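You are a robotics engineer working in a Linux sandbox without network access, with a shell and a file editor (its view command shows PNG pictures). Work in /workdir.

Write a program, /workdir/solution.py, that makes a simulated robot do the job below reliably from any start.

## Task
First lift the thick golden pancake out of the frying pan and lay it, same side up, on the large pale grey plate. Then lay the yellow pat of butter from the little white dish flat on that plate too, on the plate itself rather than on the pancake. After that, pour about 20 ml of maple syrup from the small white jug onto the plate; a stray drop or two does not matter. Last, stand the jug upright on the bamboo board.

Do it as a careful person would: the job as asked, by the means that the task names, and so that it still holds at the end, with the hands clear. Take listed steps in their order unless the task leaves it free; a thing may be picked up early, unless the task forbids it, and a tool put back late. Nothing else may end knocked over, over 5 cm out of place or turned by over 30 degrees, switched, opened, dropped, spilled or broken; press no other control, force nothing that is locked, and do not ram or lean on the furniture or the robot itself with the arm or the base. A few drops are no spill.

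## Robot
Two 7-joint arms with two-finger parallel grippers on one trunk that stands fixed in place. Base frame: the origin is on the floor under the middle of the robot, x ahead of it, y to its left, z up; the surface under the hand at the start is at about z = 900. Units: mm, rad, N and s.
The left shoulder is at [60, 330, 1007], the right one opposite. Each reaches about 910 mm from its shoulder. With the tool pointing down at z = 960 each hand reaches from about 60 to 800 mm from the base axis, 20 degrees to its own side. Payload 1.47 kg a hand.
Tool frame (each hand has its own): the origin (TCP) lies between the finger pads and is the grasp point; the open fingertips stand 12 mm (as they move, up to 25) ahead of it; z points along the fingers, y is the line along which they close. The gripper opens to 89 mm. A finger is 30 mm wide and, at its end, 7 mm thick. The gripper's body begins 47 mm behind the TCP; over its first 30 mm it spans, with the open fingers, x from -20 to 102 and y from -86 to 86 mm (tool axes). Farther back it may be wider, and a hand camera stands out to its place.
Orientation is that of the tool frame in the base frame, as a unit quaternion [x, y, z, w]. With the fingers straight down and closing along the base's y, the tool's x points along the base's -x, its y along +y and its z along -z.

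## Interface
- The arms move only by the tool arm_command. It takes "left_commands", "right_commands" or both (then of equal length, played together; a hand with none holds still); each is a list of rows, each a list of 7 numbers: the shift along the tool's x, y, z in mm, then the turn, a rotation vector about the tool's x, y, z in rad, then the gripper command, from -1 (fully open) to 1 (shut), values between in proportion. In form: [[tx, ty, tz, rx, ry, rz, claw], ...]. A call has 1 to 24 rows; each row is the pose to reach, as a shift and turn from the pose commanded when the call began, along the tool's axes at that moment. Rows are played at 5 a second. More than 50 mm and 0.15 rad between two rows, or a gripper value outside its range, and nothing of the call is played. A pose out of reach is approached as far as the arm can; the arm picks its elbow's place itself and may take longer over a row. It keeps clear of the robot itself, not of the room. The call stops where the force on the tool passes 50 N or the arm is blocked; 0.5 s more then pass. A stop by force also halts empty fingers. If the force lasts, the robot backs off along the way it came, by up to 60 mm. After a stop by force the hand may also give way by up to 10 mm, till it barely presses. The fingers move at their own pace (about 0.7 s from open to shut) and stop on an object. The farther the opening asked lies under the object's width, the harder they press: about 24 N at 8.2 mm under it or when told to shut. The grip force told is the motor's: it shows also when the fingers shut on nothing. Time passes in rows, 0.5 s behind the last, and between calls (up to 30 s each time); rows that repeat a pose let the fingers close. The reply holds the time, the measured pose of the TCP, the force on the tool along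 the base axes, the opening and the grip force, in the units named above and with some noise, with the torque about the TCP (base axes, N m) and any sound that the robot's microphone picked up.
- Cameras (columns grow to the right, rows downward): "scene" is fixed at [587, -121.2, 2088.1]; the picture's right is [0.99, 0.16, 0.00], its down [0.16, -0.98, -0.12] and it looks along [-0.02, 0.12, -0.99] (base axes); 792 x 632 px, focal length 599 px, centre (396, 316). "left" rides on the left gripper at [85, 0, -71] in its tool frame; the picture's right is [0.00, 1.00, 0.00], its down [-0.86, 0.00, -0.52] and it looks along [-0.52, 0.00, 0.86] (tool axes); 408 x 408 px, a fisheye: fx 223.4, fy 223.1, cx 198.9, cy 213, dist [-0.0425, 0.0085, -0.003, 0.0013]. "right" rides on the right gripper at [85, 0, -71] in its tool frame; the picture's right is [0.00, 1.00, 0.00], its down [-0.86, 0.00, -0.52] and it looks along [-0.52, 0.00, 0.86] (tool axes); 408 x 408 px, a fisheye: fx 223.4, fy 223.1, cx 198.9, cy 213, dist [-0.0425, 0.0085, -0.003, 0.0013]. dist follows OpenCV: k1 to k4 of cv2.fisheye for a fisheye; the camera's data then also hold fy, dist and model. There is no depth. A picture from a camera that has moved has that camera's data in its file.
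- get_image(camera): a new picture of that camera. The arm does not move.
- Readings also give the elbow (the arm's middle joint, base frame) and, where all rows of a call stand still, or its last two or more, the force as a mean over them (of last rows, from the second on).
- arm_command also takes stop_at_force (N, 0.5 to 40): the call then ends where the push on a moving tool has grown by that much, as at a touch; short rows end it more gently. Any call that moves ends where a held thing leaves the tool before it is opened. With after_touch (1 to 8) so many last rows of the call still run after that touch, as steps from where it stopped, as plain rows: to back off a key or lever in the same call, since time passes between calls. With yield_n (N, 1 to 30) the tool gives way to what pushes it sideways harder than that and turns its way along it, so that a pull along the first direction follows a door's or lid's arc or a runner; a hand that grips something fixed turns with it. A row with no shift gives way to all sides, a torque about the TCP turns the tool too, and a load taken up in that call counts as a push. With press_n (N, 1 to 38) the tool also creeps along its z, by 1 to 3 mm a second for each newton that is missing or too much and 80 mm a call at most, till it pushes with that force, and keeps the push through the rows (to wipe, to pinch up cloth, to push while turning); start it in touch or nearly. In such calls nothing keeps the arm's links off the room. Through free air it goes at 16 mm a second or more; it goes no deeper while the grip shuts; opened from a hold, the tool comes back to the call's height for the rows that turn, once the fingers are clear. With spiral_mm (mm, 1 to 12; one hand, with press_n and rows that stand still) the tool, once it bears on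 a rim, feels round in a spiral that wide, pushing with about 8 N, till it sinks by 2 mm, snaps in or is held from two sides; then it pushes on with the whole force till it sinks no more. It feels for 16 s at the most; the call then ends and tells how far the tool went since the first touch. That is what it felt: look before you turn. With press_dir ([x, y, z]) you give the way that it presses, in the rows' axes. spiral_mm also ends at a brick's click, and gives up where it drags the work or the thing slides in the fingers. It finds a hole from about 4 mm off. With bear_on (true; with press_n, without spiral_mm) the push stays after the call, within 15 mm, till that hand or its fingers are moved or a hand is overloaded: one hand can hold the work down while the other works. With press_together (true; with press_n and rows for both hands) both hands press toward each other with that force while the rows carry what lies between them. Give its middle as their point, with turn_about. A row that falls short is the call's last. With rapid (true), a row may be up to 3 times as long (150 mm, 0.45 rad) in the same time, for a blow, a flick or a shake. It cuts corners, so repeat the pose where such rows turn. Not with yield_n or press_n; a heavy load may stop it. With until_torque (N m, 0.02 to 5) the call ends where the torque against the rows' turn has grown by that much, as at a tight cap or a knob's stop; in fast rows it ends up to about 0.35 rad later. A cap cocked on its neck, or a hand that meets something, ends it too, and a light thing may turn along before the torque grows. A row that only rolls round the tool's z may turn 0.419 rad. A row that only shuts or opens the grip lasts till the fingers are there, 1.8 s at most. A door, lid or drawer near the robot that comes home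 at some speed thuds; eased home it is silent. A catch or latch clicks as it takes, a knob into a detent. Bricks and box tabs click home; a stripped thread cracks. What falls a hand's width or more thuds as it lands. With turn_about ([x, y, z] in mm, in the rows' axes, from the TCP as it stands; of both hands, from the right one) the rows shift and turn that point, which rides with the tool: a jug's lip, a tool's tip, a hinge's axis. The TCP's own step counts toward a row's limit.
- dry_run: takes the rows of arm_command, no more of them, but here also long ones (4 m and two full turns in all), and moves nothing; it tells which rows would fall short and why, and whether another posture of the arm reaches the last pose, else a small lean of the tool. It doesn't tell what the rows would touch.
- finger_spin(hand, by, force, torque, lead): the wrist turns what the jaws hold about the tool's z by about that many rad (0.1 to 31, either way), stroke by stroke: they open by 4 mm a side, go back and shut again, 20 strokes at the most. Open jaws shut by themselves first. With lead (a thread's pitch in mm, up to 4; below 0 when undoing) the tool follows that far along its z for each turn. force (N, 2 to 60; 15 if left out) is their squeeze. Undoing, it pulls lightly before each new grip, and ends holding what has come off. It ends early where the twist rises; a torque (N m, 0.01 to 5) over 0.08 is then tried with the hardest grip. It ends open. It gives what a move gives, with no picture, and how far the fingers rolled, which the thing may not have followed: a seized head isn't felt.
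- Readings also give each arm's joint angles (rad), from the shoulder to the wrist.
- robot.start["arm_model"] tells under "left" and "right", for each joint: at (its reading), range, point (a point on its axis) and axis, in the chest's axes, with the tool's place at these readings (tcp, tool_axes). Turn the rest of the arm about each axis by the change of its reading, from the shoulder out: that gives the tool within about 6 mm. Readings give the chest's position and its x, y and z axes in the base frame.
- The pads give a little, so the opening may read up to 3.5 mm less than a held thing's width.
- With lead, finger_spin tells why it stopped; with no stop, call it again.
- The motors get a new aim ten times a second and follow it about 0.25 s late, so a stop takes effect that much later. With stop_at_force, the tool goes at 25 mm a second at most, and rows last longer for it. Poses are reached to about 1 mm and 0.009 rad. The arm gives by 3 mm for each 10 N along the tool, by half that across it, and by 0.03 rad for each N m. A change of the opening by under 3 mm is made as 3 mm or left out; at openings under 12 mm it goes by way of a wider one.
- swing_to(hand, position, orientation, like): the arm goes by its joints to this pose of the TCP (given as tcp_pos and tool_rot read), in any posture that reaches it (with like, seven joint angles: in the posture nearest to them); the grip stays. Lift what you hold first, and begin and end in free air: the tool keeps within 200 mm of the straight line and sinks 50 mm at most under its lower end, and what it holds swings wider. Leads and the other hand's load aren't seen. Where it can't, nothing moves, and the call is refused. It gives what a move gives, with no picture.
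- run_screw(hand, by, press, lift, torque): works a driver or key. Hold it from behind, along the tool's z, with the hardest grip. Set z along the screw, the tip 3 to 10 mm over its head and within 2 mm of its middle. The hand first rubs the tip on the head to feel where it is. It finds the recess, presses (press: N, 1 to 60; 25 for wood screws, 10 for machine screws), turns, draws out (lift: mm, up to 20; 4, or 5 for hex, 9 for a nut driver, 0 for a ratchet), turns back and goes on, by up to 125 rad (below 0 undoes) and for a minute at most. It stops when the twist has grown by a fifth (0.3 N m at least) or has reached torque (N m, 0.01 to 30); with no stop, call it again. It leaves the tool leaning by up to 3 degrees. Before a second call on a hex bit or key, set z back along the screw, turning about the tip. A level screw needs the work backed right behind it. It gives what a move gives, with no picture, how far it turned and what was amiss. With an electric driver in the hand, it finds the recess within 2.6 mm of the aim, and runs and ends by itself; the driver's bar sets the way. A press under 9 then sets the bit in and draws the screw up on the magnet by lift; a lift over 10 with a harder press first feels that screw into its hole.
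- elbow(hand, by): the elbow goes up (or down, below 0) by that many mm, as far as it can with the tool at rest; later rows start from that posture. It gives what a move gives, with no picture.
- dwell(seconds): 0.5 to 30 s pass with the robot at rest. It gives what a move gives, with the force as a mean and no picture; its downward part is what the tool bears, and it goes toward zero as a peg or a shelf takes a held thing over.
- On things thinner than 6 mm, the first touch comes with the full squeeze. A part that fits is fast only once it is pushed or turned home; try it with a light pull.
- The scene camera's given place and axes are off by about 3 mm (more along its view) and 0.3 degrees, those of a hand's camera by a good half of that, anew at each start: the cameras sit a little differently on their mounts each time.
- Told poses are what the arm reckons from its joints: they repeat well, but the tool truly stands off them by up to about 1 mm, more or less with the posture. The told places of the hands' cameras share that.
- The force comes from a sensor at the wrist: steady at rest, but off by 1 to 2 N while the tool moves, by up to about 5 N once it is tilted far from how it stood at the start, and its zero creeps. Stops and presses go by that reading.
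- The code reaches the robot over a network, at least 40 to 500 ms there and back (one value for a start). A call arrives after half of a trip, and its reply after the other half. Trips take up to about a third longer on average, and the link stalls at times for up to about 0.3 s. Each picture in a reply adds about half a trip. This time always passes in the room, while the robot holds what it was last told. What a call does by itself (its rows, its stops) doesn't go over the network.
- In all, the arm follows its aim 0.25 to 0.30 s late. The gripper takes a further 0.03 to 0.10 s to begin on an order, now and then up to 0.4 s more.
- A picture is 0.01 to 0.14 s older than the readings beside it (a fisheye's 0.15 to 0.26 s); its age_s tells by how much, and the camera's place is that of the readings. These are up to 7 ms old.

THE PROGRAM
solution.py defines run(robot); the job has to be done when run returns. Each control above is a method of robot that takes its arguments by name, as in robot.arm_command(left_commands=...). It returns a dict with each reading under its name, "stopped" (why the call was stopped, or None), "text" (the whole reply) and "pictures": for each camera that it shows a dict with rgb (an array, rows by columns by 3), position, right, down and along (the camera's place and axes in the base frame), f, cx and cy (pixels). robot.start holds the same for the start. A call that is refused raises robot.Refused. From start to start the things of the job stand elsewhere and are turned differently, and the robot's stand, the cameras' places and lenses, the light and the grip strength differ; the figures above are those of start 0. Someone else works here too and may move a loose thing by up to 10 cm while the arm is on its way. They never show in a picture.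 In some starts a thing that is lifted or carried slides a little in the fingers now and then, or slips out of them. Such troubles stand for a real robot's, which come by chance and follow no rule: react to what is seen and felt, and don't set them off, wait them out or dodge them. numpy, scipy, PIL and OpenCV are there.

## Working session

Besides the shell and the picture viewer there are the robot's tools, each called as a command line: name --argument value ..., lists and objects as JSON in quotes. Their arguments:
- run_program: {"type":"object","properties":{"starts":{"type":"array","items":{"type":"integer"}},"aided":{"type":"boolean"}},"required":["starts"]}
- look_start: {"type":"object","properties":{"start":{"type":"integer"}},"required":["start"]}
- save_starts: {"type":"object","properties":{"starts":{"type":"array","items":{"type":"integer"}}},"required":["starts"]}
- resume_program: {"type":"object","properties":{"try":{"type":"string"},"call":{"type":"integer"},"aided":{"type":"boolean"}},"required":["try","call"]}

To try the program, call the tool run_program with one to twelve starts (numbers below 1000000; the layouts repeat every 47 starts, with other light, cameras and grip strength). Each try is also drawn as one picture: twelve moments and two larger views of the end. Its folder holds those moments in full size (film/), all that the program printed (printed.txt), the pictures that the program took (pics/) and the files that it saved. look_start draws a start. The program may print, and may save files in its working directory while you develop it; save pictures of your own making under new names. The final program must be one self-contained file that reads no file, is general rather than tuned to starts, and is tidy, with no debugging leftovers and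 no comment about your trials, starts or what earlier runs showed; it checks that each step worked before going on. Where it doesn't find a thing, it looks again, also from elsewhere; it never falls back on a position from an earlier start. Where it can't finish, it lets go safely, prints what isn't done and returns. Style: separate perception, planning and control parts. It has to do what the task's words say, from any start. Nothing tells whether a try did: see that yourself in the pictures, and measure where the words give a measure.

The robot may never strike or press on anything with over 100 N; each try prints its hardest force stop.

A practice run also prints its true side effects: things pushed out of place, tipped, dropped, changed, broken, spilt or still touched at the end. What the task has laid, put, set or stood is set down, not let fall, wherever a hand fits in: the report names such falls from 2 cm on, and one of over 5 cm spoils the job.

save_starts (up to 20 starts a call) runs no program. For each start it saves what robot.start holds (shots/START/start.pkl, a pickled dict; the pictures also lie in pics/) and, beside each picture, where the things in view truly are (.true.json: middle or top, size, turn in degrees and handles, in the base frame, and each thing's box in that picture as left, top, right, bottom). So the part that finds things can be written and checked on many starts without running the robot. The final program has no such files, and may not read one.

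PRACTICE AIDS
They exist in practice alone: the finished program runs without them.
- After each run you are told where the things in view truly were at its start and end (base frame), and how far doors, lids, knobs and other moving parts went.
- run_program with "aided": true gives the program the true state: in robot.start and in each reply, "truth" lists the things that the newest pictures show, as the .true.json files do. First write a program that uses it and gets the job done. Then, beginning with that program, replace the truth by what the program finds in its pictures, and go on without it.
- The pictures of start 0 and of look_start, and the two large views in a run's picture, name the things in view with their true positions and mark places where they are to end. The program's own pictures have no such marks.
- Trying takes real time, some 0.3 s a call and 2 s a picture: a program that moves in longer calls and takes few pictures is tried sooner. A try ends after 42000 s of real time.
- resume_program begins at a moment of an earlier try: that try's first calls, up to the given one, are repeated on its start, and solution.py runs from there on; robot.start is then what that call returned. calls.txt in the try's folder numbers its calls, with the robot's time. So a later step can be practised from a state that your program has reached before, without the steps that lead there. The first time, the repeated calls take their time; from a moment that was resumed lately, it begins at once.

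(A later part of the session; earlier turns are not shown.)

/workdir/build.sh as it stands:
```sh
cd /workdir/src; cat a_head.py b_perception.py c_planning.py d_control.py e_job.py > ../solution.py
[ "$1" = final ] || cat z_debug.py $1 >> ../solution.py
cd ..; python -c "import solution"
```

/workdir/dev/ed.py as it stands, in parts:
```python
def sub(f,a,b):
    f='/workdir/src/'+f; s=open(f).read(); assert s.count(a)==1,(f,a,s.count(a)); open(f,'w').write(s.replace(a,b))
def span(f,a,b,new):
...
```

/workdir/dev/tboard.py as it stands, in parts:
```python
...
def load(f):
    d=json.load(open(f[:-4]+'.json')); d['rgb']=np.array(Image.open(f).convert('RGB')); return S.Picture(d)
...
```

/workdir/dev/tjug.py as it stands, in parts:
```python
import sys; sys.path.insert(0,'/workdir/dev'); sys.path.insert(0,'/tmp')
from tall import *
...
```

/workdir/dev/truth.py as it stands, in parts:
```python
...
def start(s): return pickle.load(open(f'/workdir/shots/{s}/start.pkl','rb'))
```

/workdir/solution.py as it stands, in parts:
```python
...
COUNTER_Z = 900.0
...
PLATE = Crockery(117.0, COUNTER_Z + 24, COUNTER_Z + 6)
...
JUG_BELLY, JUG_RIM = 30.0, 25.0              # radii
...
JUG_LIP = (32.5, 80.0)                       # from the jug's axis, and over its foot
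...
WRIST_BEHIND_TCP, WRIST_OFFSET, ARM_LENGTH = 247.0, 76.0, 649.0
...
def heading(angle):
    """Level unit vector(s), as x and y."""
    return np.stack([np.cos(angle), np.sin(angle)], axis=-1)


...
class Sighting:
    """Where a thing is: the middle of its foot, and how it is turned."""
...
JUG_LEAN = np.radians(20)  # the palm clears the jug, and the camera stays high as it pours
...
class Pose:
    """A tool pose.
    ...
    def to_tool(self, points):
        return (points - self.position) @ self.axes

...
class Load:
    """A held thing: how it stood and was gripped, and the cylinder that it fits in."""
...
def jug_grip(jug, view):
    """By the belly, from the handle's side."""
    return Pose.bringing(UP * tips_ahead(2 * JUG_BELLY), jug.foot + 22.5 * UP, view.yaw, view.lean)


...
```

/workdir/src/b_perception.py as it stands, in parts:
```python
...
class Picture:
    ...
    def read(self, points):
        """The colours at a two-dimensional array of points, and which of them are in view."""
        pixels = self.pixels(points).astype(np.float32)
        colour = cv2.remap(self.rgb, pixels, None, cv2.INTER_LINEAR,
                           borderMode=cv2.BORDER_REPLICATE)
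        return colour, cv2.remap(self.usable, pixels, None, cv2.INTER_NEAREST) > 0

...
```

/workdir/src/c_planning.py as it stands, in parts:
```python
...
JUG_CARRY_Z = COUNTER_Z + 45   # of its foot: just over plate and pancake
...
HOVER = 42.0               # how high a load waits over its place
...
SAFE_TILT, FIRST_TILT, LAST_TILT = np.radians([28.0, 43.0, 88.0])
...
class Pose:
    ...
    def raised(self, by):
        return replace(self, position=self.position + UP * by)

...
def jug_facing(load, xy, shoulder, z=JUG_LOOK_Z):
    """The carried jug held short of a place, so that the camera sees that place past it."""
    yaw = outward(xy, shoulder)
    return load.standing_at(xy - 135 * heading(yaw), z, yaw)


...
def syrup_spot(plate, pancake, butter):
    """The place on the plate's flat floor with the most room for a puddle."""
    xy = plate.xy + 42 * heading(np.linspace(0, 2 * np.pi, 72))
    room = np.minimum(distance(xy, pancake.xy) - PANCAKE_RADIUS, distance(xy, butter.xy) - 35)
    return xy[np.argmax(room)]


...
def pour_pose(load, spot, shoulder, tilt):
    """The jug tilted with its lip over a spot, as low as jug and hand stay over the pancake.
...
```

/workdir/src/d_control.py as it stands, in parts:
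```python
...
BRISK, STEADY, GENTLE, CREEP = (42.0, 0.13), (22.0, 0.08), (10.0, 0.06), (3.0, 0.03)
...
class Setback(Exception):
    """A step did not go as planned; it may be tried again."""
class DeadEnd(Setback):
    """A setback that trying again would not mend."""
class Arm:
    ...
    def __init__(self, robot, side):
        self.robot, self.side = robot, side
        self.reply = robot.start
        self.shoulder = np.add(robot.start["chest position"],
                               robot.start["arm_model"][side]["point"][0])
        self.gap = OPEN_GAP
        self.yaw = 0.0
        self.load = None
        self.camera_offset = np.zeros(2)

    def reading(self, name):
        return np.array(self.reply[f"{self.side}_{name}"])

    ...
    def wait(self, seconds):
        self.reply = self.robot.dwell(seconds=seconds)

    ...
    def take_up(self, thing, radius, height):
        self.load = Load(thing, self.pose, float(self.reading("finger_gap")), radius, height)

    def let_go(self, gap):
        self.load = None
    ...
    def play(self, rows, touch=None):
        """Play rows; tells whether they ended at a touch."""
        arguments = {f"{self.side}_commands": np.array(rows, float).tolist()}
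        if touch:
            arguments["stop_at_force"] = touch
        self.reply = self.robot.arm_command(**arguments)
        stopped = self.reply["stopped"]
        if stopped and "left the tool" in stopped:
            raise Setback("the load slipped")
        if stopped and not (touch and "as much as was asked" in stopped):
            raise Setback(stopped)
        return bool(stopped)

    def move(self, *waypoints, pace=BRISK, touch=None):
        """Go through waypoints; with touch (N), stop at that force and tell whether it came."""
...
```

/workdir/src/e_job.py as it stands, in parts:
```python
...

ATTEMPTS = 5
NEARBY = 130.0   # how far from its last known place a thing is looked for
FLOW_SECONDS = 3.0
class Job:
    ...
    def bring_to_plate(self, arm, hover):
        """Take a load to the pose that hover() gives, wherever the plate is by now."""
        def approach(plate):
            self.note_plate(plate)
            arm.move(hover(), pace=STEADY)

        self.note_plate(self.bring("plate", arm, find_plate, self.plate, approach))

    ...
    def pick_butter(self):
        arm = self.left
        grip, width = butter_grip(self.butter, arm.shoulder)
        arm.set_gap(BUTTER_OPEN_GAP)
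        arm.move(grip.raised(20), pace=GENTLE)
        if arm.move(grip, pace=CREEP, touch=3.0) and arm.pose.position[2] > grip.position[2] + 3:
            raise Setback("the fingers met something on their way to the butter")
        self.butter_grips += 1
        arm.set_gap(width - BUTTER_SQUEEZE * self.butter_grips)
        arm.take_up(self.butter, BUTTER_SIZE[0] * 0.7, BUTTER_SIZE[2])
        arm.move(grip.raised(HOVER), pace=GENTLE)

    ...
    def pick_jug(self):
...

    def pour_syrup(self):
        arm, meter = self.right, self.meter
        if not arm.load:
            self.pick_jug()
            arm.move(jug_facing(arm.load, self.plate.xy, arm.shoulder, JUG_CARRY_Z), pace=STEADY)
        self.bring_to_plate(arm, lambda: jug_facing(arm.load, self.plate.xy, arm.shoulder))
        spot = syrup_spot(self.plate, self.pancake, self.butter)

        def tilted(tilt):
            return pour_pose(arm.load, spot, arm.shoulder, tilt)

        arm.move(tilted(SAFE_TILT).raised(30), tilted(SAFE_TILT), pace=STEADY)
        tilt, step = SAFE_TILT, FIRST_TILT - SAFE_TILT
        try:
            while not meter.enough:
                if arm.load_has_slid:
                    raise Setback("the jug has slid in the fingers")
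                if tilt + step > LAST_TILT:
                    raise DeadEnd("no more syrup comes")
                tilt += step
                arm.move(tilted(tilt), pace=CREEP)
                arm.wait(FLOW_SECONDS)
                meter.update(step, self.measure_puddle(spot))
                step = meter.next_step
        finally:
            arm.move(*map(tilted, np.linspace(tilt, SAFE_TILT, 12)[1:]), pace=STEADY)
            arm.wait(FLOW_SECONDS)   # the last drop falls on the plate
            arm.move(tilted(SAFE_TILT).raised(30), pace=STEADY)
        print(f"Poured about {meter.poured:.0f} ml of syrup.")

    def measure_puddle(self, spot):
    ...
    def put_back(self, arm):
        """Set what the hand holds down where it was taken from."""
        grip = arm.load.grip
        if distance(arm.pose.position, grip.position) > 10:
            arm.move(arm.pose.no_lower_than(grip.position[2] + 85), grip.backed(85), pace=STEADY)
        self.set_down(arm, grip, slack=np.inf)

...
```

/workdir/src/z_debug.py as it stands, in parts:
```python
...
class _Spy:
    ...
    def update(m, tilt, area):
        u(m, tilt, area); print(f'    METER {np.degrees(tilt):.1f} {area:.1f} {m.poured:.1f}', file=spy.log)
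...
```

```bash
cd /workdir; cp -r src /tmp/src_059; cat > /tmp/e1.py <<'EOF'
import sys; sys.path.insert(0,'/workdir/dev')
def sub(f,a,b):
    f='/workdir/src/'+f; s=open(f).read(); assert s.count(a)==1,(f,a,s.count(a)); open(f,'w').write(s.replace(a,b))
sub('d_control.py','''        self.load = None
        self.camera_offset''','''        self.load = None
        self.slipped = False   # whether a move was stopped for a slip of the present load
        self.camera_offset''')
sub('d_control.py','''float(self.reading("finger_gap")), radius, height)
''','''float(self.reading("finger_gap")), radius, height)
        self.slipped = False
''')
sub('d_control.py','''            raise Setback("the load slipped")''','''            self.slipped = True
            raise Setback("the load slipped")''')
sub('e_job.py','ATTEMPTS = 5','ATTEMPTS = 9')
sub('e_job.py','''        self.butter_grips += 1
''','''        self.butter_grips = min(self.butter_grips + 1, 4)
''')
sub('e_job.py','''    def pour_syrup(self):
        arm, meter = self.right, self.meter
        if not arm.load:
            self.pick_jug()
            arm.move(jug_facing(arm.load, self.plate.xy, arm.shoulder, JUG_CARRY_Z), pace=STEADY)
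        self.bring_to_plate(arm, lambda: jug_facing(arm.load, self.plate.xy, arm.shoulder))
        spot = syrup_spot(self.plate, self.pancake, self.butter)

        def tilted(tilt):
            return pour_pose(arm.load, spot, arm.shoulder, tilt)

        arm.move(tilted(SAFE_TILT).raised(30), tilted(SAFE_TILT), pace=STEADY)
        tilt, step = SAFE_TILT, FIRST_TILT - SAFE_TILT
        try:
            while not meter.enough:
                if arm.load_has_slid:
                    raise Setback("the jug has slid in the fingers")
                if tilt + step > LAST_TILT:
                    raise DeadEnd("no more syrup comes")
                tilt += step
                arm.move(tilted(tilt), pace=CREEP)
                arm.wait(FLOW_SECONDS)
                meter.update(step, self.measure_puddle(spot))
                step = meter.next_step
        finally:
            arm.move(*map(tilted, np.linspace(tilt, SAFE_TILT, 12)[1:]), pace=STEADY)
            arm.wait(FLOW_SECONDS)   # the last drop falls on the plate
            arm.move(tilted(SAFE_TILT).raised(30), pace=STEADY)
''','''    def move_jug(self, pose, pace=STEADY):
        """Go on with the jug, provided that it still sits in the fingers as it was taken."""
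        if self.right.load_has_slid:
            raise Setback("the jug has slid in the fingers")
        self.right.move(pose, pace=pace)

    def pour_syrup(self):
        arm, meter = self.right, self.meter
        if arm.load and arm.slipped:
            self.put_back(arm)
        if not arm.load:
            self.pick_jug()
            self.move_jug(jug_facing(arm.load, self.plate.xy, arm.shoulder, JUG_CARRY_Z))
        self.bring_to_plate(arm, lambda: jug_facing(arm.load, self.plate.xy, arm.shoulder))
        spot = syrup_spot(self.plate, self.pancake, self.butter)

        def tilted(tilt):
            pose = pour_pose(arm.load, spot, arm.shoulder, tilt)
            return pose.raised(HOVER) if arm.load_has_slid else pose

        self.move_jug(tilted(SAFE_TILT).raised(HOVER))
        self.move_jug(tilted(SAFE_TILT))
        tilt, step = SAFE_TILT, FIRST_TILT - SAFE_TILT
        try:
            while not meter.enough:
                if tilt + step > LAST_TILT:
                    raise DeadEnd("no more syrup comes")
                self.move_jug(tilted(tilt + step), CREEP)
                tilt += step
                arm.wait(FLOW_SECONDS)
                meter.update(step, self.measure_puddle(spot))
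                step = meter.next_step
        finally:
            arm.move(*map(tilted, np.linspace(tilt, SAFE_TILT, 12)[1:]), pace=STEADY)
            arm.wait(FLOW_SECONDS)   # the last drop falls on the plate
        arm.move(tilted(SAFE_TILT).raised(HOVER), pace=STEADY)
''')
EOF
python3 /tmp/e1.py && bash build.sh final && ls shots | head -3 && ls shots | wc -l && ls shots/20001 shots/20001/pics && python3 -c "
import json;d=json.load(open('/workdir/shots/20001/pics/000_scene.true.json'));print(json.dumps(d)[:1500])"
```

```text
0
1
10
151
shots/20001:
pics
start.pkl

shots/20001/pics:
000_left.json
000_left.png
000_left.true.json
000_right.json
000_right.png
000_right.true.json
000_scene.json
000_scene.png
000_scene.true.json
{"time_s": 0.0, "things": [{"name": "golden pancake", "centre": [749.0, 309.0, 960.0], "corners": [[783.0, 336.0, 950.0], [735.0, 349.0, 950.0], [709.0, 292.0, 972.0], [771.0, 267.0, 950.0]], "top_z": 977.0, "box": [589, 538, 657, 603]}, {"name": "serving plate", "centre": [375.0, 90.0, 912.0], "size": [234.0, 234.0, 25.0], "yaw": 3.0, "tilt": 0, "foot_top_z": [900.0, 925.0], "box": [428, 231, 576, 371]}, {"name": "butter pat", "centre": [370.0, 300.0, 914.0], "corners": [[384.0, 290.0, 914.0], [382.0, 312.0, 914.0], [356.0, 309.0, 914.0], [358.0, 288.0, 914.0]], "top_z": 919.0, "box": [625, 312, 642, 330]}, {"name": "syrup jug", "centre": [382.0, -240.0, 940.0], "size": [92.0, 60.0, 80.0], "yaw": 156.0, "tilt": 0, "foot_top_z": [900.0, 980.0], "handles": [[343.0, -223.0, 951.0]], "box": [272, 235, 316, 290]}, {"name": "bamboo board", "top": [662.0, -210.0, 918.0], "size": [480.0, 270.0], "yaw": -90.0}, {"name": "butter dish", "centre": [370.0, 300.0, 910.0], "size": [100.0, 98.0, 20.0], "yaw": -90.0, "tilt": 0, "foot_top_z": [900.0, 920.0],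 "box": [603, 290, 666, 351]}, {"name": "front right knob", "centre": [577.0, 315.0, 916.0], "handles": [[577.0, 315.0, 923.0]], "moves": "turns", "axis": [0.0, 0.0, 1.0], "pivot": [577.0, 315.0, 906.0], "now": 0.0, "shut_open": [0.0, 160.0], "box": [617, 440, 642, 465]}, {"name": "oven temperature dial", "centre": [237.0, 265.0, 806.0], "handles": [[234.0, 265.0, 806.0]], "moves": "turns", "axis": [1.0, 0.0, 0.0], "pivot": [248.0, 265.0, 
```

```bash
cd /workdir; diff /tmp/sol_059.py solution.py; cat > /tmp/reach.py <<'EOF'
import json,glob,pickle,sys,numpy as np
sys.path.insert(0,'/workdir')
from solution import *
def spare(pose,sh):
    x,y,z=pose.to_tool(sh); return ARM_LENGTH-np.hypot(np.hypot(x,y)-WRIST_OFFSET,z+WRIST_BEHIND_TCP)
out=[]
for d in glob.glob('/workdir/shots/*'):
    try:
        T={t['name']:t for t in json.load(open(d+'/pics/000_scene.true.json'))['things']}
        st=pickle.load(open(d+'/start.pkl','rb'))
    except Exception as e: continue
    if 'serving plate' not in T: continue
    sh=np.add(st['chest position'],st['arm_model']['right']['point'][0])
    plate=Sighting(np.array(T['serving plate']['centre'][:2]),PLATE.floor_z)
    pan=Sighting(plate.xy+42*heading(0.4),plate.z); but=Sighting(plate.xy+57*heading(0.4+np.radians(110)),plate.z)
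    spot=syrup_spot(plate,pan,but)
    r=[]
    for lean in (JUG_LEAN,0.0):
        jug=Sighting(np.array([380.,-240]),COUNTER_Z,0.0)
        load=Load(jug,jug_grip(jug,Pose(np.zeros(3),0.0,lean)),60,JUG_BELLY,JUG_LIP[1])
        p=pour_pose(load,spot,sh,SAFE_TILT)
        r+=[spare(p.raised(h),sh) for h in (30,42,84)]
    out.append((d.split('/')[-1],*np.round(r)))
out.sort(key=lambda o:o[2]); print(len(out)); [print(o) for o in out[:8]]
EOF
python3 /tmp/reach.py
```

```text
776a777
>         self.slipped = False   # whether a move was stopped for a slip of the present load
810a812
>         self.slipped = False
848a851
>             self.slipped = True
914c917
< ATTEMPTS = 5
---
> ATTEMPTS = 9
1092c1095
<         self.butter_grips += 1
---
>         self.butter_grips = min(self.butter_grips + 1, 4)
1157a1161,1166
>     def move_jug(self, pose, pace=STEADY):
>         """Go on with the jug, provided that it still sits in the fingers as it was taken."""
>         if self.right.load_has_slid:
>             raise Setback("the jug has slid in the fingers")
>         self.right.move(pose, pace=pace)
> 
1159a1169,1170
>         if arm.load and arm.slipped:
>             self.put_back(arm)
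1162c1173
<             arm.move(jug_facing(arm.load, self.plate.xy, arm.shoulder, JUG_CARRY_Z), pace=STEADY)
---
>             self.move_jug(jug_facing(arm.load, self.plate.xy, arm.shoulder, JUG_CARRY_Z))
1167c1178,1179
<             return pour_pose(arm.load, spot, arm.shoulder, tilt)
---
>             pose = pour_pose(arm.load, spot, arm.shoulder, tilt)
>             return pose.raised(HOVER) if arm.load_has_slid else pose
1169c1181,1182
<         arm.move(tilted(SAFE_TILT).raised(30), tilted(SAFE_TILT), pace=STEADY)
---
>         self.move_jug(tilted(SAFE_TILT).raised(HOVER))
>         self.move_jug(tilted(SAFE_TILT))
1173,1174d1185
<                 if arm.load_has_slid:
<                     raise Setback("the jug has slid in the fingers")
1176a1188
>                 self.move_jug(tilted(tilt + step), CREEP)
1178d1189
<                 arm.move(tilted(tilt), pace=CREEP)
1185c1196
<             arm.move(tilted(SAFE_TILT).raised(30), pace=STEADY)
---
>         arm.move(tilted(SAFE_TILT).raised(HOVER), pace=STEADY)
151
('20035', np.float64(71.0), np.float64(65.0), np.float64(45.0), np.float64(117.0), np.float64(112.0), np.float64(92.0))
('20101', np.float64(71.0), np.float64(65.0), np.float64(45.0), np.float64(117.0), np.float64(112.0), np.float64(92.0))
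('20015', np.float64(71.0), np.float64(65.0), np.float64(44.0), np.float64(117.0), np.float64(112.0), np.float64(92.0))
('20054', np.float64(71.0), np.float64(65.0), np.float64(45.0), np.float64(117.0), np.float64(112.0), np.float64(93.0))
('13', np.float64(71.0), np.float64(65.0), np.float64(44.0), np.float64(117.0), np.float64(112.0), np.float64(92.0))
('20082', np.float64(71.0), np.float64(65.0), np.float64(44.0), np.float64(117.0), np.float64(112.0), np.float64(92.0))
('20062', np.float64(71.0), np.float64(65.0), np.float64(45.0), np.float64(117.0), np.float64(112.0), np.float64(93.0))
('20007', np.float64(71.0), np.float64(65.0), np.float64(45.0), np.float64(117.0), np.float64(112.0), np.float64(92.0))
```

```bash
cd /workdir; cp solution.py /tmp/sol_063.py; python3 -m pyflakes solution.py 2>&1 | head; python3 -c "
import random,glob
used={int(d.split('start')[-1]) for d in glob.glob('runs/*start*')}|{int(d.split('/')[-1]) for d in glob.glob('shots/*')}
r=random.SystemRandom(); s=[]
while len(s)<24:
    n=r.randrange(30000,1000000)
    if n not in used and n%47!=36 and n%47 not in [k%47 for k in s]: s.append(n)
print(s[:12],[k%47 for k in s[:12]]);print(s[12:],[k%47 for k in s[12:]])"
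```

```text
python3.13: No module named pyflakes
[652984, 330804, 106370, 930714, 239251, 842526, 315893, 186935, 807123, 416457, 588306, 874928] [13, 18, 9, 20, 21, 4, 6, 16, 39, 37, 7, 23]
[49287, 721762, 756059, 513220, 126888, 180256, 740815, 888334, 413734, 60201, 868170, 496804] [31, 30, 17, 27, 35, 11, 1, 34, 40, 41, 33, 14]
```

run_program --starts '[652984,330804,106370,930714,239251,842526,315893,186935,807123,416457,588306,874928]'

```text
start 652984: the program ran to its end; ended at 204 s after 123 calls; force stops 0; side effects: none; picture: runs/063_start652984/film.png
truly, at the start (base frame, mm): golden pancake middle [749.0, 409.0, 960.0]; serving plate middle [390.0, 200.0, 912.0], turned -90.0 degrees; butter pat middle [370.0, 400.0, 914.0]; syrup jug middle [323.0, 9.0, 940.0], turned -12.0 degrees; bamboo board top [662.0, -110.0, 918.0], turned -90.0 degrees; bamboo board middle [662.0, -110.0, 909.0], turned -90.0 degrees; butter dish middle [370.0, 400.0, 910.0], turned -90.0 degrees; fork middle [650.0, -152.0, 929.0], turned -2.0 degrees; top kitchen unit drawer middle [497.0, -42.0, 778.0], slid to 0.0 (shut 0.0, open 475.0); spoon middle [650.0, -195.0, 927.0], turned 1.0 degrees
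truly, at the end (base frame, mm): golden pancake middle [431.0, 215.0, 922.0]; serving plate middle [390.0, 200.0, 912.0], turned -90.0 degrees; butter pat middle [349.0, 239.0, 912.0]; syrup jug middle [647.0, -84.0, 958.0], turned -155.0 degrees; bamboo board top [662.0, -110.0, 918.0], turned -90.0 degrees; butter dish middle [370.0, 400.0, 910.0], turned -90.0 degrees; back right knob middle [577.0, 495.0, 916.0], turned to 0.0 degrees (shut 0.0, open 160.0); small dark pancake middle [592.0, -478.0, 929.0]; back left knob middle [577.0, 575.0, 916.0], turned to 0.0 degrees (shut 0.0, open 160.0); front right knob middle [577.0, 415.0, 916.0], turned to 0.0 degrees (shut 0.0, open 160.0); oven temperature dial middle [237.0, 365.0, 806.0], turned to 0.0 degrees (shut 0.0, open 260.0); front left knob middle [577.0, 655.0, 916.0], turned to 0.0 degrees (shut 0.0, open 160.0)
truly, parts that move: top kitchen unit drawer slides from 0 (shut) to 475 (open) mm: 0 at the start, 0 to 0 on the way, 0 at the end; back right knob turns from 0 (shut) to 160 (open) degrees: 0 at the start, 0 to 0 on the way, 0 at the end; back left knob turns from 0 (shut) to 160 (open) degrees: 0 at the start, 0 to 0 on the way, 0 at the end; front right knob turns from 0 (shut) to 160 (open) degrees: 0 at the start, 0 to 0 on the way, 0 at the end; oven temperature dial turns from 0 (shut) to 260 (open) degrees: 0 at the start, 0 to 0 on the way, 0 at the end; front left knob turns from 0 (shut) to 160 (open) degrees: 0 at the start, 0 to 0 on the way, 0 at the end; oven mode dial turns from 0 (shut) to 270 (open) degrees: 0 at the start, 0 to 0 on the way, 0 at the end
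Poured about 20 ml of syrup.
All done.

start 330804: the program ran to its end; ended at 191 s after 122 calls; force stops 0; side effects: none; picture: runs/063_start330804/film.png
truly, at the start (base frame, mm): golden pancake middle [749.0, 409.0, 960.0]; serving plate middle [363.0, 202.0, 912.0], turned 90.0 degrees; butter pat middle [370.0, 400.0, 914.0]; syrup jug middle [385.0, -72.0, 940.0], turned 133.0 degrees; bamboo board top [662.0, -110.0, 918.0], turned -90.0 degrees; butter dish middle [370.0, 400.0, 910.0], turned -90.0 degrees; top kitchen unit drawer middle [497.0, -42.0, 778.0], slid to 0.0 (shut 0.0, open 475.0)
truly, at the end (base frame, mm): golden pancake middle [405.0, 215.0, 922.0]; serving plate middle [363.0, 202.0, 912.0], turned 89.0 degrees; butter pat middle [324.0, 244.0, 912.0]; syrup jug middle [646.0, -79.0, 958.0], turned -158.0 degrees; bamboo board top [662.0, -110.0, 918.0], turned -90.0 degrees; butter dish middle [370.0, 400.0, 910.0], turned -90.0 degrees; back right knob middle [577.0, 495.0, 916.0], turned to 0.0 degrees (shut 0.0, open 160.0); small dark pancake middle [592.0, -478.0, 929.0]; back left knob middle [577.0, 575.0, 916.0], turned to 0.0 degrees (shut 0.0, open 160.0); front right knob middle [577.0, 415.0, 916.0], turned to 0.0 degrees (shut 0.0, open 160.0); front left knob middle [577.0, 655.0, 916.0], turned to 0.0 degrees (shut 0.0, open 160.0)
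truly, parts that move: top kitchen unit drawer slides from 0 (shut) to 475 (open) mm: 0 at the start, 0 to 0 on the way, 0 at the end; back right knob turns from 0 (shut) to 160 (open) degrees: 0 at the start, 0 to 0 on the way, 0 at the end; back left knob turns from 0 (shut) to 160 (open) degrees: 0 at the start, 0 to 0 on the way, 0 at the end; front right knob turns from 0 (shut) to 160 (open) degrees: 0 at the start, 0 to 0 on the way, 0 at the end; oven temperature dial turns from 0 (shut) to 260 (open) degrees: 0 at the start, 0 to 0 on the way, 0 at the end; front left knob turns from 0 (shut) to 160 (open) degrees: 0 at the start, 0 to 0 on the way, 0 at the end; oven mode dial turns from 0 (shut) to 270 (open) degrees: 0 at the start, 0 to 0 on the way, 0 at the end; second kitchen unit drawer slides from 0 (shut) to 475 (open) mm: 0 at the start, 0 to 0 on the way, 0 at the end
Poured about 21 ml of syrup.
All done.

start 106370: the program ran to its end; ended at 200 s after 120 calls; force stops 0; side effects: none; picture: runs/063_start106370/film.png
truly, at the start (base frame, mm): golden pancake middle [749.0, 359.0, 960.0]; serving plate middle [355.0, 84.0, 912.0], turned 89.0 degrees; butter pat middle [370.0, 350.0, 914.0]; syrup jug middle [384.0, -164.0, 940.0], turned 52.0 degrees; bamboo board top [662.0, -160.0, 918.0], turned -90.0 degrees; butter dish middle [370.0, 350.0, 910.0], turned -90.0 degrees; bamboo board middle [662.0, -160.0, 909.0], turned -90.0 degrees; fork middle [650.0, -202.0, 929.0], turned -2.0 degrees; spoon middle [650.0, -245.0, 927.0], turned 1.0 degrees
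truly, at the end (base frame, mm): golden pancake middle [399.0, 101.0, 922.0]; serving plate middle [355.0, 84.0, 912.0], turned 89.0 degrees; butter pat middle [311.0, 124.0, 912.0]; syrup jug middle [636.0, -129.0, 958.0], turned -160.0 degrees; bamboo board top [662.0, -160.0, 918.0], turned -90.0 degrees; butter dish middle [370.0, 350.0, 910.0], turned -90.0 degrees; back left knob middle [577.0, 525.0, 916.0], turned to 0.0 degrees (shut 0.0, open 160.0); small dark pancake middle [592.0, -528.0, 929.0]; back right knob middle [577.0, 445.0, 916.0], turned to 0.0 degrees (shut 0.0, open 160.0); front left knob middle [577.0, 605.0, 916.0], turned to 0.0 degrees (shut 0.0, open 160.0); front right knob middle [577.0, 365.0, 916.0], turned to 0.0 degrees (shut 0.0, open 160.0); oven mode dial middle [237.0, 655.0, 806.0], turned to 0.0 degrees (shut 0.0, open 270.0); oven temperature dial middle [237.0, 315.0, 806.0], turned to 0.0 degrees (shut 0.0, open 260.0)
truly, parts that move: back left knob turns from 0 (shut) to 160 (open) degrees: 0 at the start, 0 to 0 on the way, 0 at the end; back right knob turns from 0 (shut) to 160 (open) degrees: 0 at the start, 0 to 0 on the way, 0 at the end; front left knob turns from 0 (shut) to 160 (open) degrees: 0 at the start, 0 to 0 on the way, 0 at the end; front right knob turns from 0 (shut) to 160 (open) degrees: 0 at the start, 0 to 0 on the way, 0 at the end; oven mode dial turns from 0 (shut) to 270 (open) degrees: 0 at the start, 0 to 0 on the way, 0 at the end; oven temperature dial turns from 0 (shut) to 260 (open) degrees: 0 at the start, 0 to 0 on the way, 0 at the end; top kitchen unit drawer slides from 0 (shut) to 475 (open) mm: 0 at the start, 0 to 0 on the way, 0 at the end
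Poured about 21 ml of syrup.
All done.

start 930714: the program ran to its end; ended at 181 s after 122 calls; force stops 0; side effects: none; picture: runs/063_start930714/film.png
truly, at the start (base frame, mm): golden pancake middle [749.0, 309.0, 960.0]; serving plate middle [390.0, 100.0, 912.0], turned -90.0 degrees; butter pat middle [370.0, 300.0, 914.0]; syrup jug middle [340.0, -165.0, 940.0], turned -32.0 degrees; bamboo board top [662.0, -210.0, 918.0], turned -90.0 degrees; butter dish middle [370.0, 300.0, 910.0], turned -90.0 degrees; front right knob middle [577.0, 315.0, 916.0], turned to 0.0 degrees (shut 0.0, open 160.0); oven temperature dial middle [237.0, 265.0, 806.0], turned to 0.0 degrees (shut 0.0, open 260.0); back right knob middle [577.0, 395.0, 916.0], turned to 0.0 degrees (shut 0.0, open 160.0); top kitchen unit drawer middle [497.0, -142.0, 778.0], slid to 0.0 (shut 0.0, open 475.0)
truly, at the end (base frame, mm): golden pancake middle [432.0, 115.0, 922.0]; serving plate middle [390.0, 100.0, 912.0], turned -90.0 degrees; butter pat middle [347.0, 141.0, 912.0]; syrup jug middle [640.0, -178.0, 958.0], turned -163.0 degrees; bamboo board top [662.0, -210.0, 918.0], turned -90.0 degrees; butter dish middle [370.0, 300.0, 910.0], turned -90.0 degrees; back left knob middle [577.0, 475.0, 916.0], turned to 0.0 degrees (shut 0.0, open 160.0); front left knob middle [577.0, 555.0, 916.0], turned to 0.0 degrees (shut 0.0, open 160.0); small dark pancake middle [592.0, -578.0, 929.0]; back right knob middle [577.0, 395.0, 916.0], turned to 0.0 degrees (shut 0.0, open 160.0); front right knob middle [577.0, 315.0, 916.0], turned to 0.0 degrees (shut 0.0, open 160.0)
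truly, parts that move: front right knob turns from 0 (shut) to 160 (open) degrees: 0 at the start, 0 to 0 on the way, 0 at the end; oven temperature dial turns from 0 (shut) to 260 (open) degrees: 0 at the start, 0 to 0 on the way, 0 at the end; back right knob turns from 0 (shut) to 160 (open) degrees: 0 at the start, 0 to 0 on the way, 0 at the end; top kitchen unit drawer slides from 0 (shut) to 475 (open) mm: 0 at the start, 0 to 0 on the way, 0 at the end; back left knob turns from 0 (shut) to 160 (open) degrees: 0 at the start, 0 to 0 on the way, 0 at the end; front left knob turns from 0 (shut) to 160 (open) degrees: 0 at the start, 0 to 0 on the way, 0 at the end; oven mode dial turns from 0 (shut) to 270 (open) degrees: 0 at the start, 0 to 0 on the way, 0 at the end; second kitchen unit drawer slides from 0 (shut) to 475 (open) mm: 0 at the start, 0 to 0 on the way, 0 at the end
Poured about 19 ml of syrup.
All done.

start 239251: the program ran to its end; ended at 242 s after 122 calls; force stops 0; side effects: none; picture: runs/063_start239251/film.png
truly, at the start (base frame, mm): golden pancake middle [749.0, 409.0, 960.0]; serving plate middle [359.0, 177.0, 912.0], turned -8.0 degrees; butter pat middle [370.0, 400.0, 914.0]; syrup jug middle [360.0, -214.0, 940.0], turned 174.0 degrees; bamboo board top [662.0, -110.0, 918.0], turned -90.0 degrees; butter dish middle [370.0, 400.0, 910.0], turned -90.0 degrees; bamboo board middle [662.0, -110.0, 909.0], turned -90.0 degrees; fork middle [650.0, -152.0, 929.0], turned -2.0 degrees; top kitchen unit drawer middle [497.0, -42.0, 778.0], slid to 0.0 (shut 0.0, open 475.0); spoon middle [650.0, -195.0, 927.0], turned 1.0 degrees; oven temperature dial middle [237.0, 365.0, 806.0], turned to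 0.0 degrees (shut 0.0, open 260.0); front right knob middle [577.0, 415.0, 916.0], turned to 0.0 degrees (shut 0.0, open 160.0)
truly, at the end (base frame, mm): golden pancake middle [402.0, 196.0, 922.0]; serving plate middle [359.0, 177.0, 912.0], turned -8.0 degrees; butter pat middle [318.0, 215.0, 912.0]; syrup jug middle [645.0, -81.0, 958.0], turned -160.0 degrees; bamboo board top [662.0, -110.0, 918.0], turned -90.0 degrees; butter dish middle [370.0, 400.0, 910.0], turned -90.0 degrees; back right knob middle [577.0, 495.0, 916.0], turned to 0.0 degrees (shut 0.0, open 160.0); small dark pancake middle [592.0, -478.0, 929.0]; back left knob middle [577.0, 575.0, 916.0], turned to 0.0 degrees (shut 0.0, open 160.0); front right knob middle [577.0, 415.0, 916.0], turned to 0.0 degrees (shut 0.0, open 160.0); oven temperature dial middle [237.0, 365.0, 806.0], turned to 0.0 degrees (shut 0.0, open 260.0); front left knob middle [577.0, 655.0, 916.0], turned to 0.0 degrees (shut 0.0, open 160.0); oven mode dial middle [237.0, 705.0, 806.0], turned to 0.0 degrees (shut 0.0, open 270.0)
truly, parts that move: top kitchen unit drawer slides from 0 (shut) to 475 (open) mm: 0 at the start, 0 to 0 on the way, 0 at the end; oven temperature dial turns from 0 (shut) to 260 (open) degrees: 0 at the start, 0 to 0 on the way, 0 at the end; front right knob turns from 0 (shut) to 160 (open) degrees: 0 at the start, 0 to 0 on the way, 0 at the end; back right knob turns from 0 (shut) to 160 (open) degrees: 0 at the start, 0 to 0 on the way, 0 at the end; back left knob turns from 0 (shut) to 160 (open) degrees: 0 at the start, 0 to 0 on the way, 0 at the end; front left knob turns from 0 (shut) to 160 (open) degrees: 0 at the start, 0 to 0 on the way, 0 at the end; oven mode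 dial turns from 0 (shut) to 270 (open) degrees: 0 at the start, 0 to 0 on the way, 0 at the end
Poured about 20 ml of syrup.
All done.

start 842526: the program ran to its end; ended at 194 s after 126 calls; force stops 0; side effects: none; picture: runs/063_start842526/film.png
truly, at the start (base frame, mm): golden pancake middle [799.0, 359.0, 960.0]; serving plate middle [440.0, 150.0, 912.0], turned -90.0 degrees; butter pat middle [420.0, 350.0, 914.0]; syrup jug middle [391.0, -166.0, 940.0], turned 63.0 degrees; bamboo board top [712.0, -160.0, 918.0], turned -90.0 degrees; butter dish middle [420.0, 350.0, 910.0], turned -90.0 degrees; oven temperature dial middle [287.0, 315.0, 806.0], turned to 0.0 degrees (shut 0.0, open 260.0)
truly, at the end (base frame, mm): golden pancake middle [482.0, 170.0, 922.0]; serving plate middle [440.0, 150.0, 912.0], turned -90.0 degrees; butter pat middle [394.0, 188.0, 912.0]; syrup jug middle [688.0, -133.0, 958.0], turned -163.0 degrees; bamboo board top [712.0, -160.0, 918.0], turned -90.0 degrees; butter dish middle [420.0, 350.0, 910.0], turned -90.0 degrees; back left knob middle [627.0, 525.0, 916.0], turned to 0.0 degrees (shut 0.0, open 160.0); oven temperature dial middle [287.0, 315.0, 806.0], turned to 0.0 degrees (shut 0.0, open 260.0); back right knob middle [627.0, 445.0, 916.0], turned to 0.0 degrees (shut 0.0, open 160.0); small dark pancake middle [642.0, -528.0, 929.0]; front left knob middle [627.0, 605.0, 916.0], turned to 0.0 degrees (shut 0.0, open 160.0)
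truly, parts that move: oven temperature dial turns from 0 (shut) to 260 (open) degrees: 0 at the start, 0 to 0 on the way, 0 at the end; oven mode dial turns from 0 (shut) to 270 (open) degrees: 0 at the start, 0 to 0 on the way, 0 at the end; back left knob turns from 0 (shut) to 160 (open) degrees: 0 at the start, 0 to 0 on the way, 0 at the end; back right knob turns from 0 (shut) to 160 (open) degrees: 0 at the start, 0 to 0 on the way, 0 at the end; front left knob turns from 0 (shut) to 160 (open) degrees: 0 at the start, 0 to 0 on the way, 0 at the end; front right knob turns from 0 (shut) to 160 (open) degrees: 0 at the start, 0 to 0 on the way, 0 at the end; top kitchen unit drawer slides from 0 (shut) to 475 (open) mm: 0 at the start, 0 to 0 on the way, 0 at the end
Poured about 20 ml of syrup.
All done.

start 315893: the program ran to its end; ended at 190 s after 125 calls; force stops 0; side effects: none; picture: runs/063_start315893/film.png
truly, at the start (base frame, mm): golden pancake middle [749.0, 409.0, 960.0]; serving plate middle [362.0, 156.0, 912.0], turned -92.0 degrees; butter pat middle [370.0, 400.0, 914.0]; syrup jug middle [294.0, -39.0, 940.0], turned -84.0 degrees; bamboo board top [662.0, -110.0, 918.0], turned -90.0 degrees; butter dish middle [370.0, 400.0, 910.0], turned -90.0 degrees; bamboo board middle [662.0, -110.0, 909.0], turned -90.0 degrees; fork middle [650.0, -152.0, 929.0], turned -2.0 degrees; top kitchen unit drawer middle [497.0, -42.0, 778.0], slid to 0.0 (shut 0.0, open 475.0); spoon middle [650.0, -195.0, 927.0], turned 1.0 degrees; oven temperature dial middle [237.0, 365.0, 806.0], turned to 0.0 degrees (shut 0.0, open 260.0); front right knob middle [577.0, 415.0, 916.0], turned to 0.0 degrees (shut 0.0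, open 160.0)
truly, at the end (base frame, mm): golden pancake middle [406.0, 173.0, 923.0]; serving plate middle [362.0, 156.0, 912.0], turned -92.0 degrees; butter pat middle [322.0, 194.0, 912.0]; syrup jug middle [681.0, -69.0, 958.0], turned -152.0 degrees; bamboo board top [662.0, -110.0, 918.0], turned -90.0 degrees; butter dish middle [370.0, 400.0, 910.0], turned -90.0 degrees; back right knob middle [577.0, 495.0, 916.0], turned to 0.0 degrees (shut 0.0, open 160.0); small dark pancake middle [592.0, -478.0, 929.0]; back left knob middle [577.0, 575.0, 916.0], turned to 0.0 degrees (shut 0.0, open 160.0); front right knob middle [577.0, 415.0, 916.0], turned to 0.0 degrees (shut 0.0, open 160.0); oven temperature dial middle [237.0, 365.0, 806.0], turned to 0.0 degrees (shut 0.0, open 260.0); front left knob middle [577.0, 655.0, 916.0], turned to 0.0 degrees (shut 0.0, open 160.0)
truly, parts that move: top kitchen unit drawer slides from 0 (shut) to 475 (open) mm: 0 at the start, 0 to 0 on the way, 0 at the end; oven temperature dial turns from 0 (shut) to 260 (open) degrees: 0 at the start, 0 to 0 on the way, 0 at the end; front right knob turns from 0 (shut) to 160 (open) degrees: 0 at the start, 0 to 0 on the way, 0 at the end; back right knob turns from 0 (shut) to 160 (open) degrees: 0 at the start, 0 to 0 on the way, 0 at the end; back left knob turns from 0 (shut) to 160 (open) degrees: 0 at the start, 0 to 0 on the way, 0 at the end; front left knob turns from 0 (shut) to 160 (open) degrees: 0 at the start, 0 to 0 on the way, 0 at the end; oven mode dial turns from 0 (shut) to 270 (open) degrees: 0 at the start, 0 to 0 on the way, 0 at the end
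Poured about 20 ml of syrup.
All done.

start 186935: the program ran to its end; ended at 170 s after 114 calls; force stops 0; side effects: none; picture: runs/063_start186935/film.png
truly, at the start (base frame, mm): golden pancake middle [799.0, 359.0, 960.0]; serving plate middle [440.0, 150.0, 912.0], turned -90.0 degrees; butter pat middle [420.0, 350.0, 914.0]; syrup jug middle [455.0, -231.0, 940.0], turned 92.0 degrees; bamboo board top [712.0, -160.0, 918.0], turned -90.0 degrees; butter dish middle [420.0, 350.0, 910.0], turned -90.0 degrees; oven temperature dial middle [287.0, 315.0, 806.0], turned to 0.0 degrees (shut 0.0, open 260.0); front right knob middle [627.0, 365.0, 916.0], turned to 0.0 degrees (shut 0.0, open 160.0); bamboo board middle [712.0, -160.0, 909.0], turned -90.0 degrees; top kitchen unit drawer middle [547.0, -92.0, 778.0], slid to 0.0 (shut 0.0, open 475.0)
truly, at the end (base frame, mm): golden pancake middle [482.0, 164.0, 922.0]; serving plate middle [440.0, 150.0, 912.0], turned -90.0 degrees; butter pat middle [400.0, 191.0, 912.0]; syrup jug middle [685.0, -128.0, 958.0], turned -163.0 degrees; bamboo board top [712.0, -160.0, 918.0], turned -90.0 degrees; butter dish middle [420.0, 350.0, 910.0], turned -90.0 degrees; back left knob middle [627.0, 525.0, 916.0], turned to 0.0 degrees (shut 0.0, open 160.0); oven temperature dial middle [287.0, 315.0, 806.0], turned to 0.0 degrees (shut 0.0, open 260.0); back right knob middle [627.0, 445.0, 916.0], turned to 0.0 degrees (shut 0.0, open 160.0); small dark pancake middle [642.0, -528.0, 929.0]; front left knob middle [627.0, 605.0, 916.0], turned to 0.0 degrees (shut 0.0, open 160.0)
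truly, parts that move: oven temperature dial turns from 0 (shut) to 260 (open) degrees: 0 at the start, 0 to 0 on the way, 0 at the end; front right knob turns from 0 (shut) to 160 (open) degrees: 0 at the start, 0 to 0 on the way, 0 at the end; top kitchen unit drawer slides from 0 (shut) to 475 (open) mm: 0 at the start, 0 to 0 on the way, 0 at the end; oven mode dial turns from 0 (shut) to 270 (open) degrees: 0 at the start, 0 to 0 on the way, 0 at the end; back left knob turns from 0 (shut) to 160 (open) degrees: 0 at the start, 0 to 0 on the way, 0 at the end; back right knob turns from 0 (shut) to 160 (open) degrees: 0 at the start, 0 to 0 on the way, 0 at the end; front left knob turns from 0 (shut) to 160 (open) degrees: 0 at the start, 0 to 0 on the way, 0 at the end
Poured about 20 ml of syrup.
All done.

start 807123: the program ran to its end; ended at 190 s after 113 calls; force stops 0; side effects: none; picture: runs/063_start807123/film.png
truly, at the start (base frame, mm): golden pancake middle [749.0, 359.0, 960.0]; serving plate middle [390.0, 150.0, 912.0], turned -90.0 degrees; butter pat middle [370.0, 350.0, 914.0]; syrup jug middle [428.0, -276.0, 940.0], turned 24.0 degrees; bamboo board top [662.0, -160.0, 918.0], turned -90.0 degrees; butter dish middle [370.0, 350.0, 910.0], turned -90.0 degrees; oven temperature dial middle [237.0, 315.0, 806.0], turned to 0.0 degrees (shut 0.0, open 260.0); front right knob middle [577.0, 365.0, 916.0], turned to 0.0 degrees (shut 0.0, open 160.0); back right knob middle [577.0, 445.0, 916.0], turned to 0.0 degrees (shut 0.0, open 160.0)
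truly, at the end (base frame, mm): golden pancake middle [433.0, 165.0, 922.0]; serving plate middle [390.0, 150.0, 912.0], turned -90.0 degrees; butter pat middle [348.0, 191.0, 912.0]; syrup jug middle [642.0, -127.0, 958.0], turned -158.0 degrees; bamboo board top [662.0, -160.0, 918.0], turned -90.0 degrees; butter dish middle [370.0, 350.0, 910.0], turned -90.0 degrees; back left knob middle [577.0, 525.0, 916.0], turned to 0.0 degrees (shut 0.0, open 160.0); small dark pancake middle [592.0, -528.0, 929.0]; back right knob middle [577.0, 445.0, 916.0], turned to 0.0 degrees (shut 0.0, open 160.0); front left knob middle [577.0, 605.0, 916.0], turned to 0.0 degrees (shut 0.0, open 160.0); front right knob middle [577.0, 365.0, 916.0], turned to 0.0 degrees (shut 0.0, open 160.0)
truly, parts that move: oven temperature dial turns from 0 (shut) to 260 (open) degrees: 0 at the start, 0 to 0 on the way, 0 at the end; front right knob turns from 0 (shut) to 160 (open) degrees: 0 at the start, 0 to 0 on the way, 0 at the end; back right knob turns from 0 (shut) to 160 (open) degrees: 0 at the start, 0 to 0 on the way, 0 at the end; back left knob turns from 0 (shut) to 160 (open) degrees: 0 at the start, 0 to 0 on the way, 0 at the end; front left knob turns from 0 (shut) to 160 (open) degrees: 0 at the start, 0 to 0 on the way, 0 at the end; oven mode dial turns from 0 (shut) to 270 (open) degrees: 0 at the start, 0 to 0 on the way, 0 at the end; top kitchen unit drawer slides from 0 (shut) to 475 (open) mm: 0 at the start, 0 to 0 on the way, 0 at the end; second kitchen unit drawer slides from 0 (shut) to 475 (open) mm: 0 at the start, 0 to 0 on the way, 0 at the end
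Poured about 21 ml of syrup.
All done.

start 416457: the program ran to its end; ended at 181 s after 122 calls; force stops 0; side effects: none; picture: runs/063_start416457/film.png
truly, at the start (base frame, mm): golden pancake middle [749.0, 359.0, 960.0]; serving plate middle [390.0, 150.0, 912.0], turned -90.0 degrees; butter pat middle [370.0, 350.0, 914.0]; syrup jug middle [361.0, -246.0, 940.0], turned 178.0 degrees; bamboo board top [662.0, -160.0, 918.0], turned -90.0 degrees; butter dish middle [370.0, 350.0, 910.0], turned -90.0 degrees; oven temperature dial middle [237.0, 315.0, 806.0], turned to 0.0 degrees (shut 0.0, open 260.0); front right knob middle [577.0, 365.0, 916.0], turned to 0.0 degrees (shut 0.0, open 160.0); back right knob middle [577.0, 445.0, 916.0], turned to 0.0 degrees (shut 0.0, open 160.0)
truly, at the end (base frame, mm): golden pancake middle [431.0, 164.0, 922.0]; serving plate middle [390.0, 150.0, 912.0], turned -90.0 degrees; butter pat middle [341.0, 178.0, 912.0]; syrup jug middle [639.0, -129.0, 958.0], turned -172.0 degrees; bamboo board top [662.0, -160.0, 918.0], turned -90.0 degrees; butter dish middle [370.0, 350.0, 910.0], turned -90.0 degrees; back left knob middle [577.0, 525.0, 916.0], turned to 0.0 degrees (shut 0.0, open 160.0); small dark pancake middle [592.0, -528.0, 929.0]; back right knob middle [577.0, 445.0, 916.0], turned to 0.0 degrees (shut 0.0, open 160.0); front left knob middle [577.0, 605.0, 916.0], turned to 0.0 degrees (shut 0.0, open 160.0); front right knob middle [577.0, 365.0, 916.0], turned to 0.0 degrees (shut 0.0, open 160.0); oven mode dial middle [237.0, 655.0, 806.0], turned to 0.0 degrees (shut 0.0, open 270.0); oven temperature dial middle [237.0, 315.0, 806.0], turned to 0.0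 degrees (shut 0.0, open 260.0)
truly, parts that move: oven temperature dial turns from 0 (shut) to 260 (open) degrees: 0 at the start, 0 to 0 on the way, 0 at the end; front right knob turns from 0 (shut) to 160 (open) degrees: 0 at the start, 0 to 0 on the way, 0 at the end; back right knob turns from 0 (shut) to 160 (open) degrees: 0 at the start, 0 to 0 on the way, 0 at the end; back left knob turns from 0 (shut) to 160 (open) degrees: 0 at the start, 0 to 0 on the way, 0 at the end; front left knob turns from 0 (shut) to 160 (open) degrees: 0 at the start, 0 to 0 on the way, 0 at the end; oven mode dial turns from 0 (shut) to 270 (open) degrees: 0 at the start, 0 to 0 on the way, 0 at the end; top kitchen unit drawer slides from 0 (shut) to 475 (open) mm: 0 at the start, 0 to 0 on the way, 0 at the end; second kitchen unit drawer slides from 0 (shut) to 475 (open) mm: 0 at the start, 0 to 0 on the way, 0 at the end
Poured about 21 ml of syrup.
All done.

start 588306: the program ran to its end; ended at 172 s after 119 calls; force stops 0; side effects: none; picture: runs/063_start588306/film.png
truly, at the start (base frame, mm): golden pancake middle [799.0, 309.0, 960.0]; serving plate middle [402.0, 60.0, 912.0], turned -88.0 degrees; butter pat middle [420.0, 300.0, 914.0]; syrup jug middle [393.0, -293.0, 940.0], turned -151.0 degrees; bamboo board top [712.0, -210.0, 918.0], turned -90.0 degrees; butter dish middle [420.0, 300.0, 910.0], turned -90.0 degrees; oven temperature dial middle [287.0, 265.0, 806.0], turned to 0.0 degrees (shut 0.0, open 260.0); front right knob middle [627.0, 315.0, 916.0], turned to 0.0 degrees (shut 0.0, open 160.0)
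truly, at the end (base frame, mm): golden pancake middle [443.0, 74.0, 922.0]; serving plate middle [402.0, 60.0, 912.0], turned -88.0 degrees; butter pat middle [356.0, 91.0, 912.0]; syrup jug middle [691.0, -180.0, 958.0], turned -168.0 degrees; bamboo board top [712.0, -210.0, 918.0], turned -90.0 degrees; butter dish middle [420.0, 300.0, 910.0], turned -90.0 degrees; oven mode dial middle [287.0, 605.0, 806.0], turned to 0.0 degrees (shut 0.0, open 270.0); back left knob middle [627.0, 475.0, 916.0], turned to 0.0 degrees (shut 0.0, open 160.0); front left knob middle [627.0, 555.0, 916.0], turned to 0.0 degrees (shut 0.0, open 160.0); small dark pancake middle [642.0, -578.0, 929.0]; back right knob middle [627.0, 395.0, 916.0], turned to 0.0 degrees (shut 0.0, open 160.0)
truly, parts that move: oven temperature dial turns from 0 (shut) to 260 (open) degrees: 0 at the start, 0 to 0 on the way, 0 at the end; front right knob turns from 0 (shut) to 160 (open) degrees: 0 at the start, 0 to 0 on the way, 0 at the end; oven mode dial turns from 0 (shut) to 270 (open) degrees: 0 at the start, 0 to 0 on the way, 0 at the end; back left knob turns from 0 (shut) to 160 (open) degrees: 0 at the start, 0 to 0 on the way, 0 at the end; front left knob turns from 0 (shut) to 160 (open) degrees: 0 at the start, 0 to 0 on the way, 0 at the end; back right knob turns from 0 (shut) to 160 (open) degrees: 0 at the start, 0 to 0 on the way, 0 at the end; top kitchen unit drawer slides from 0 (shut) to 475 (open) mm: 0 at the start, 0 to 0 on the way, 0 at the end; second kitchen unit drawer slides from 0 (shut) to 475 (open) mm: 0 at the start, 0 to 0 on the way, 0 at the end
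Poured about 20 ml of syrup.
All done.

start 874928: the program ran to its end; ended at 178 s after 119 calls; force stops 0; side effects: none; picture: runs/063_start874928/film.png
truly, at the start (base frame, mm): golden pancake middle [749.0, 309.0, 960.0]; serving plate middle [350.0, 103.0, 912.0], turned -6.0 degrees; butter pat middle [370.0, 300.0, 914.0]; syrup jug middle [353.0, -185.0, 940.0], turned -144.0 degrees; bamboo board top [662.0, -210.0, 918.0], turned -90.0 degrees; butter dish middle [370.0, 300.0, 910.0], turned -90.0 degrees; front right knob middle [577.0, 315.0, 916.0], turned to 0.0 degrees (shut 0.0, open 160.0); back right knob middle [577.0, 395.0, 916.0], turned to 0.0 degrees (shut 0.0, open 160.0); back left knob middle [577.0, 475.0, 916.0], turned to 0.0 degrees (shut 0.0, open 160.0); top kitchen unit drawer middle [497.0, -142.0, 778.0], slid to 0.0 (shut 0.0, open 475.0); front left knob middle [577.0, 555.0, 916.0], turned to 0.0 degrees (shut 0.0, open 160.0); oven temperature dial middle [237.0, 265.0, 806.0], turned to 0.0 degrees (shut 0.0, open 260.0)
truly, at the end (base frame, mm): golden pancake middle [394.0, 119.0, 922.0]; serving plate middle [350.0, 103.0, 912.0], turned -6.0 degrees; butter pat middle [311.0, 145.0, 912.0]; syrup jug middle [635.0, -177.0, 958.0], turned -166.0 degrees; bamboo board top [662.0, -210.0, 918.0], turned -90.0 degrees; butter dish middle [370.0, 300.0, 910.0], turned -90.0 degrees; back left knob middle [577.0, 475.0, 916.0], turned to 0.0 degrees (shut 0.0, open 160.0); front left knob middle [577.0, 555.0, 916.0], turned to 0.0 degrees (shut 0.0, open 160.0); small dark pancake middle [592.0, -578.0, 929.0]; back right knob middle [577.0, 395.0, 916.0], turned to 0.0 degrees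 (shut 0.0, open 160.0); front right knob middle [577.0, 315.0, 916.0], turned to 0.0 degrees (shut 0.0, open 160.0)
truly, parts that move: front right knob turns from 0 (shut) to 160 (open) degrees: 0 at the start, 0 to 0 on the way, 0 at the end; back right knob turns from 0 (shut) to 160 (open) degrees: 0 at the start, 0 to 0 on the way, 0 at the end; back left knob turns from 0 (shut) to 160 (open) degrees: 0 at the start, 0 to 0 on the way, 0 at the end; top kitchen unit drawer slides from 0 (shut) to 475 (open) mm: 0 at the start, 0 to 0 on the way, 0 at the end; front left knob turns from 0 (shut) to 160 (open) degrees: 0 at the start, 0 to 0 on the way, 0 at the end; oven temperature dial turns from 0 (shut) to 260 (open) degrees: 0 at the start, 0 to 0 on the way, 0 at the end; oven mode dial turns from 0 (shut) to 270 (open) degrees: 0 at the start, 0 to 0 on the way, 0 at the end; second kitchen unit drawer slides from 0 (shut) to 475 (open) mm: 0 at the start, 0 to 0 on the way, 0 at the end
Poured about 19 ml of syrup.
All done.
```

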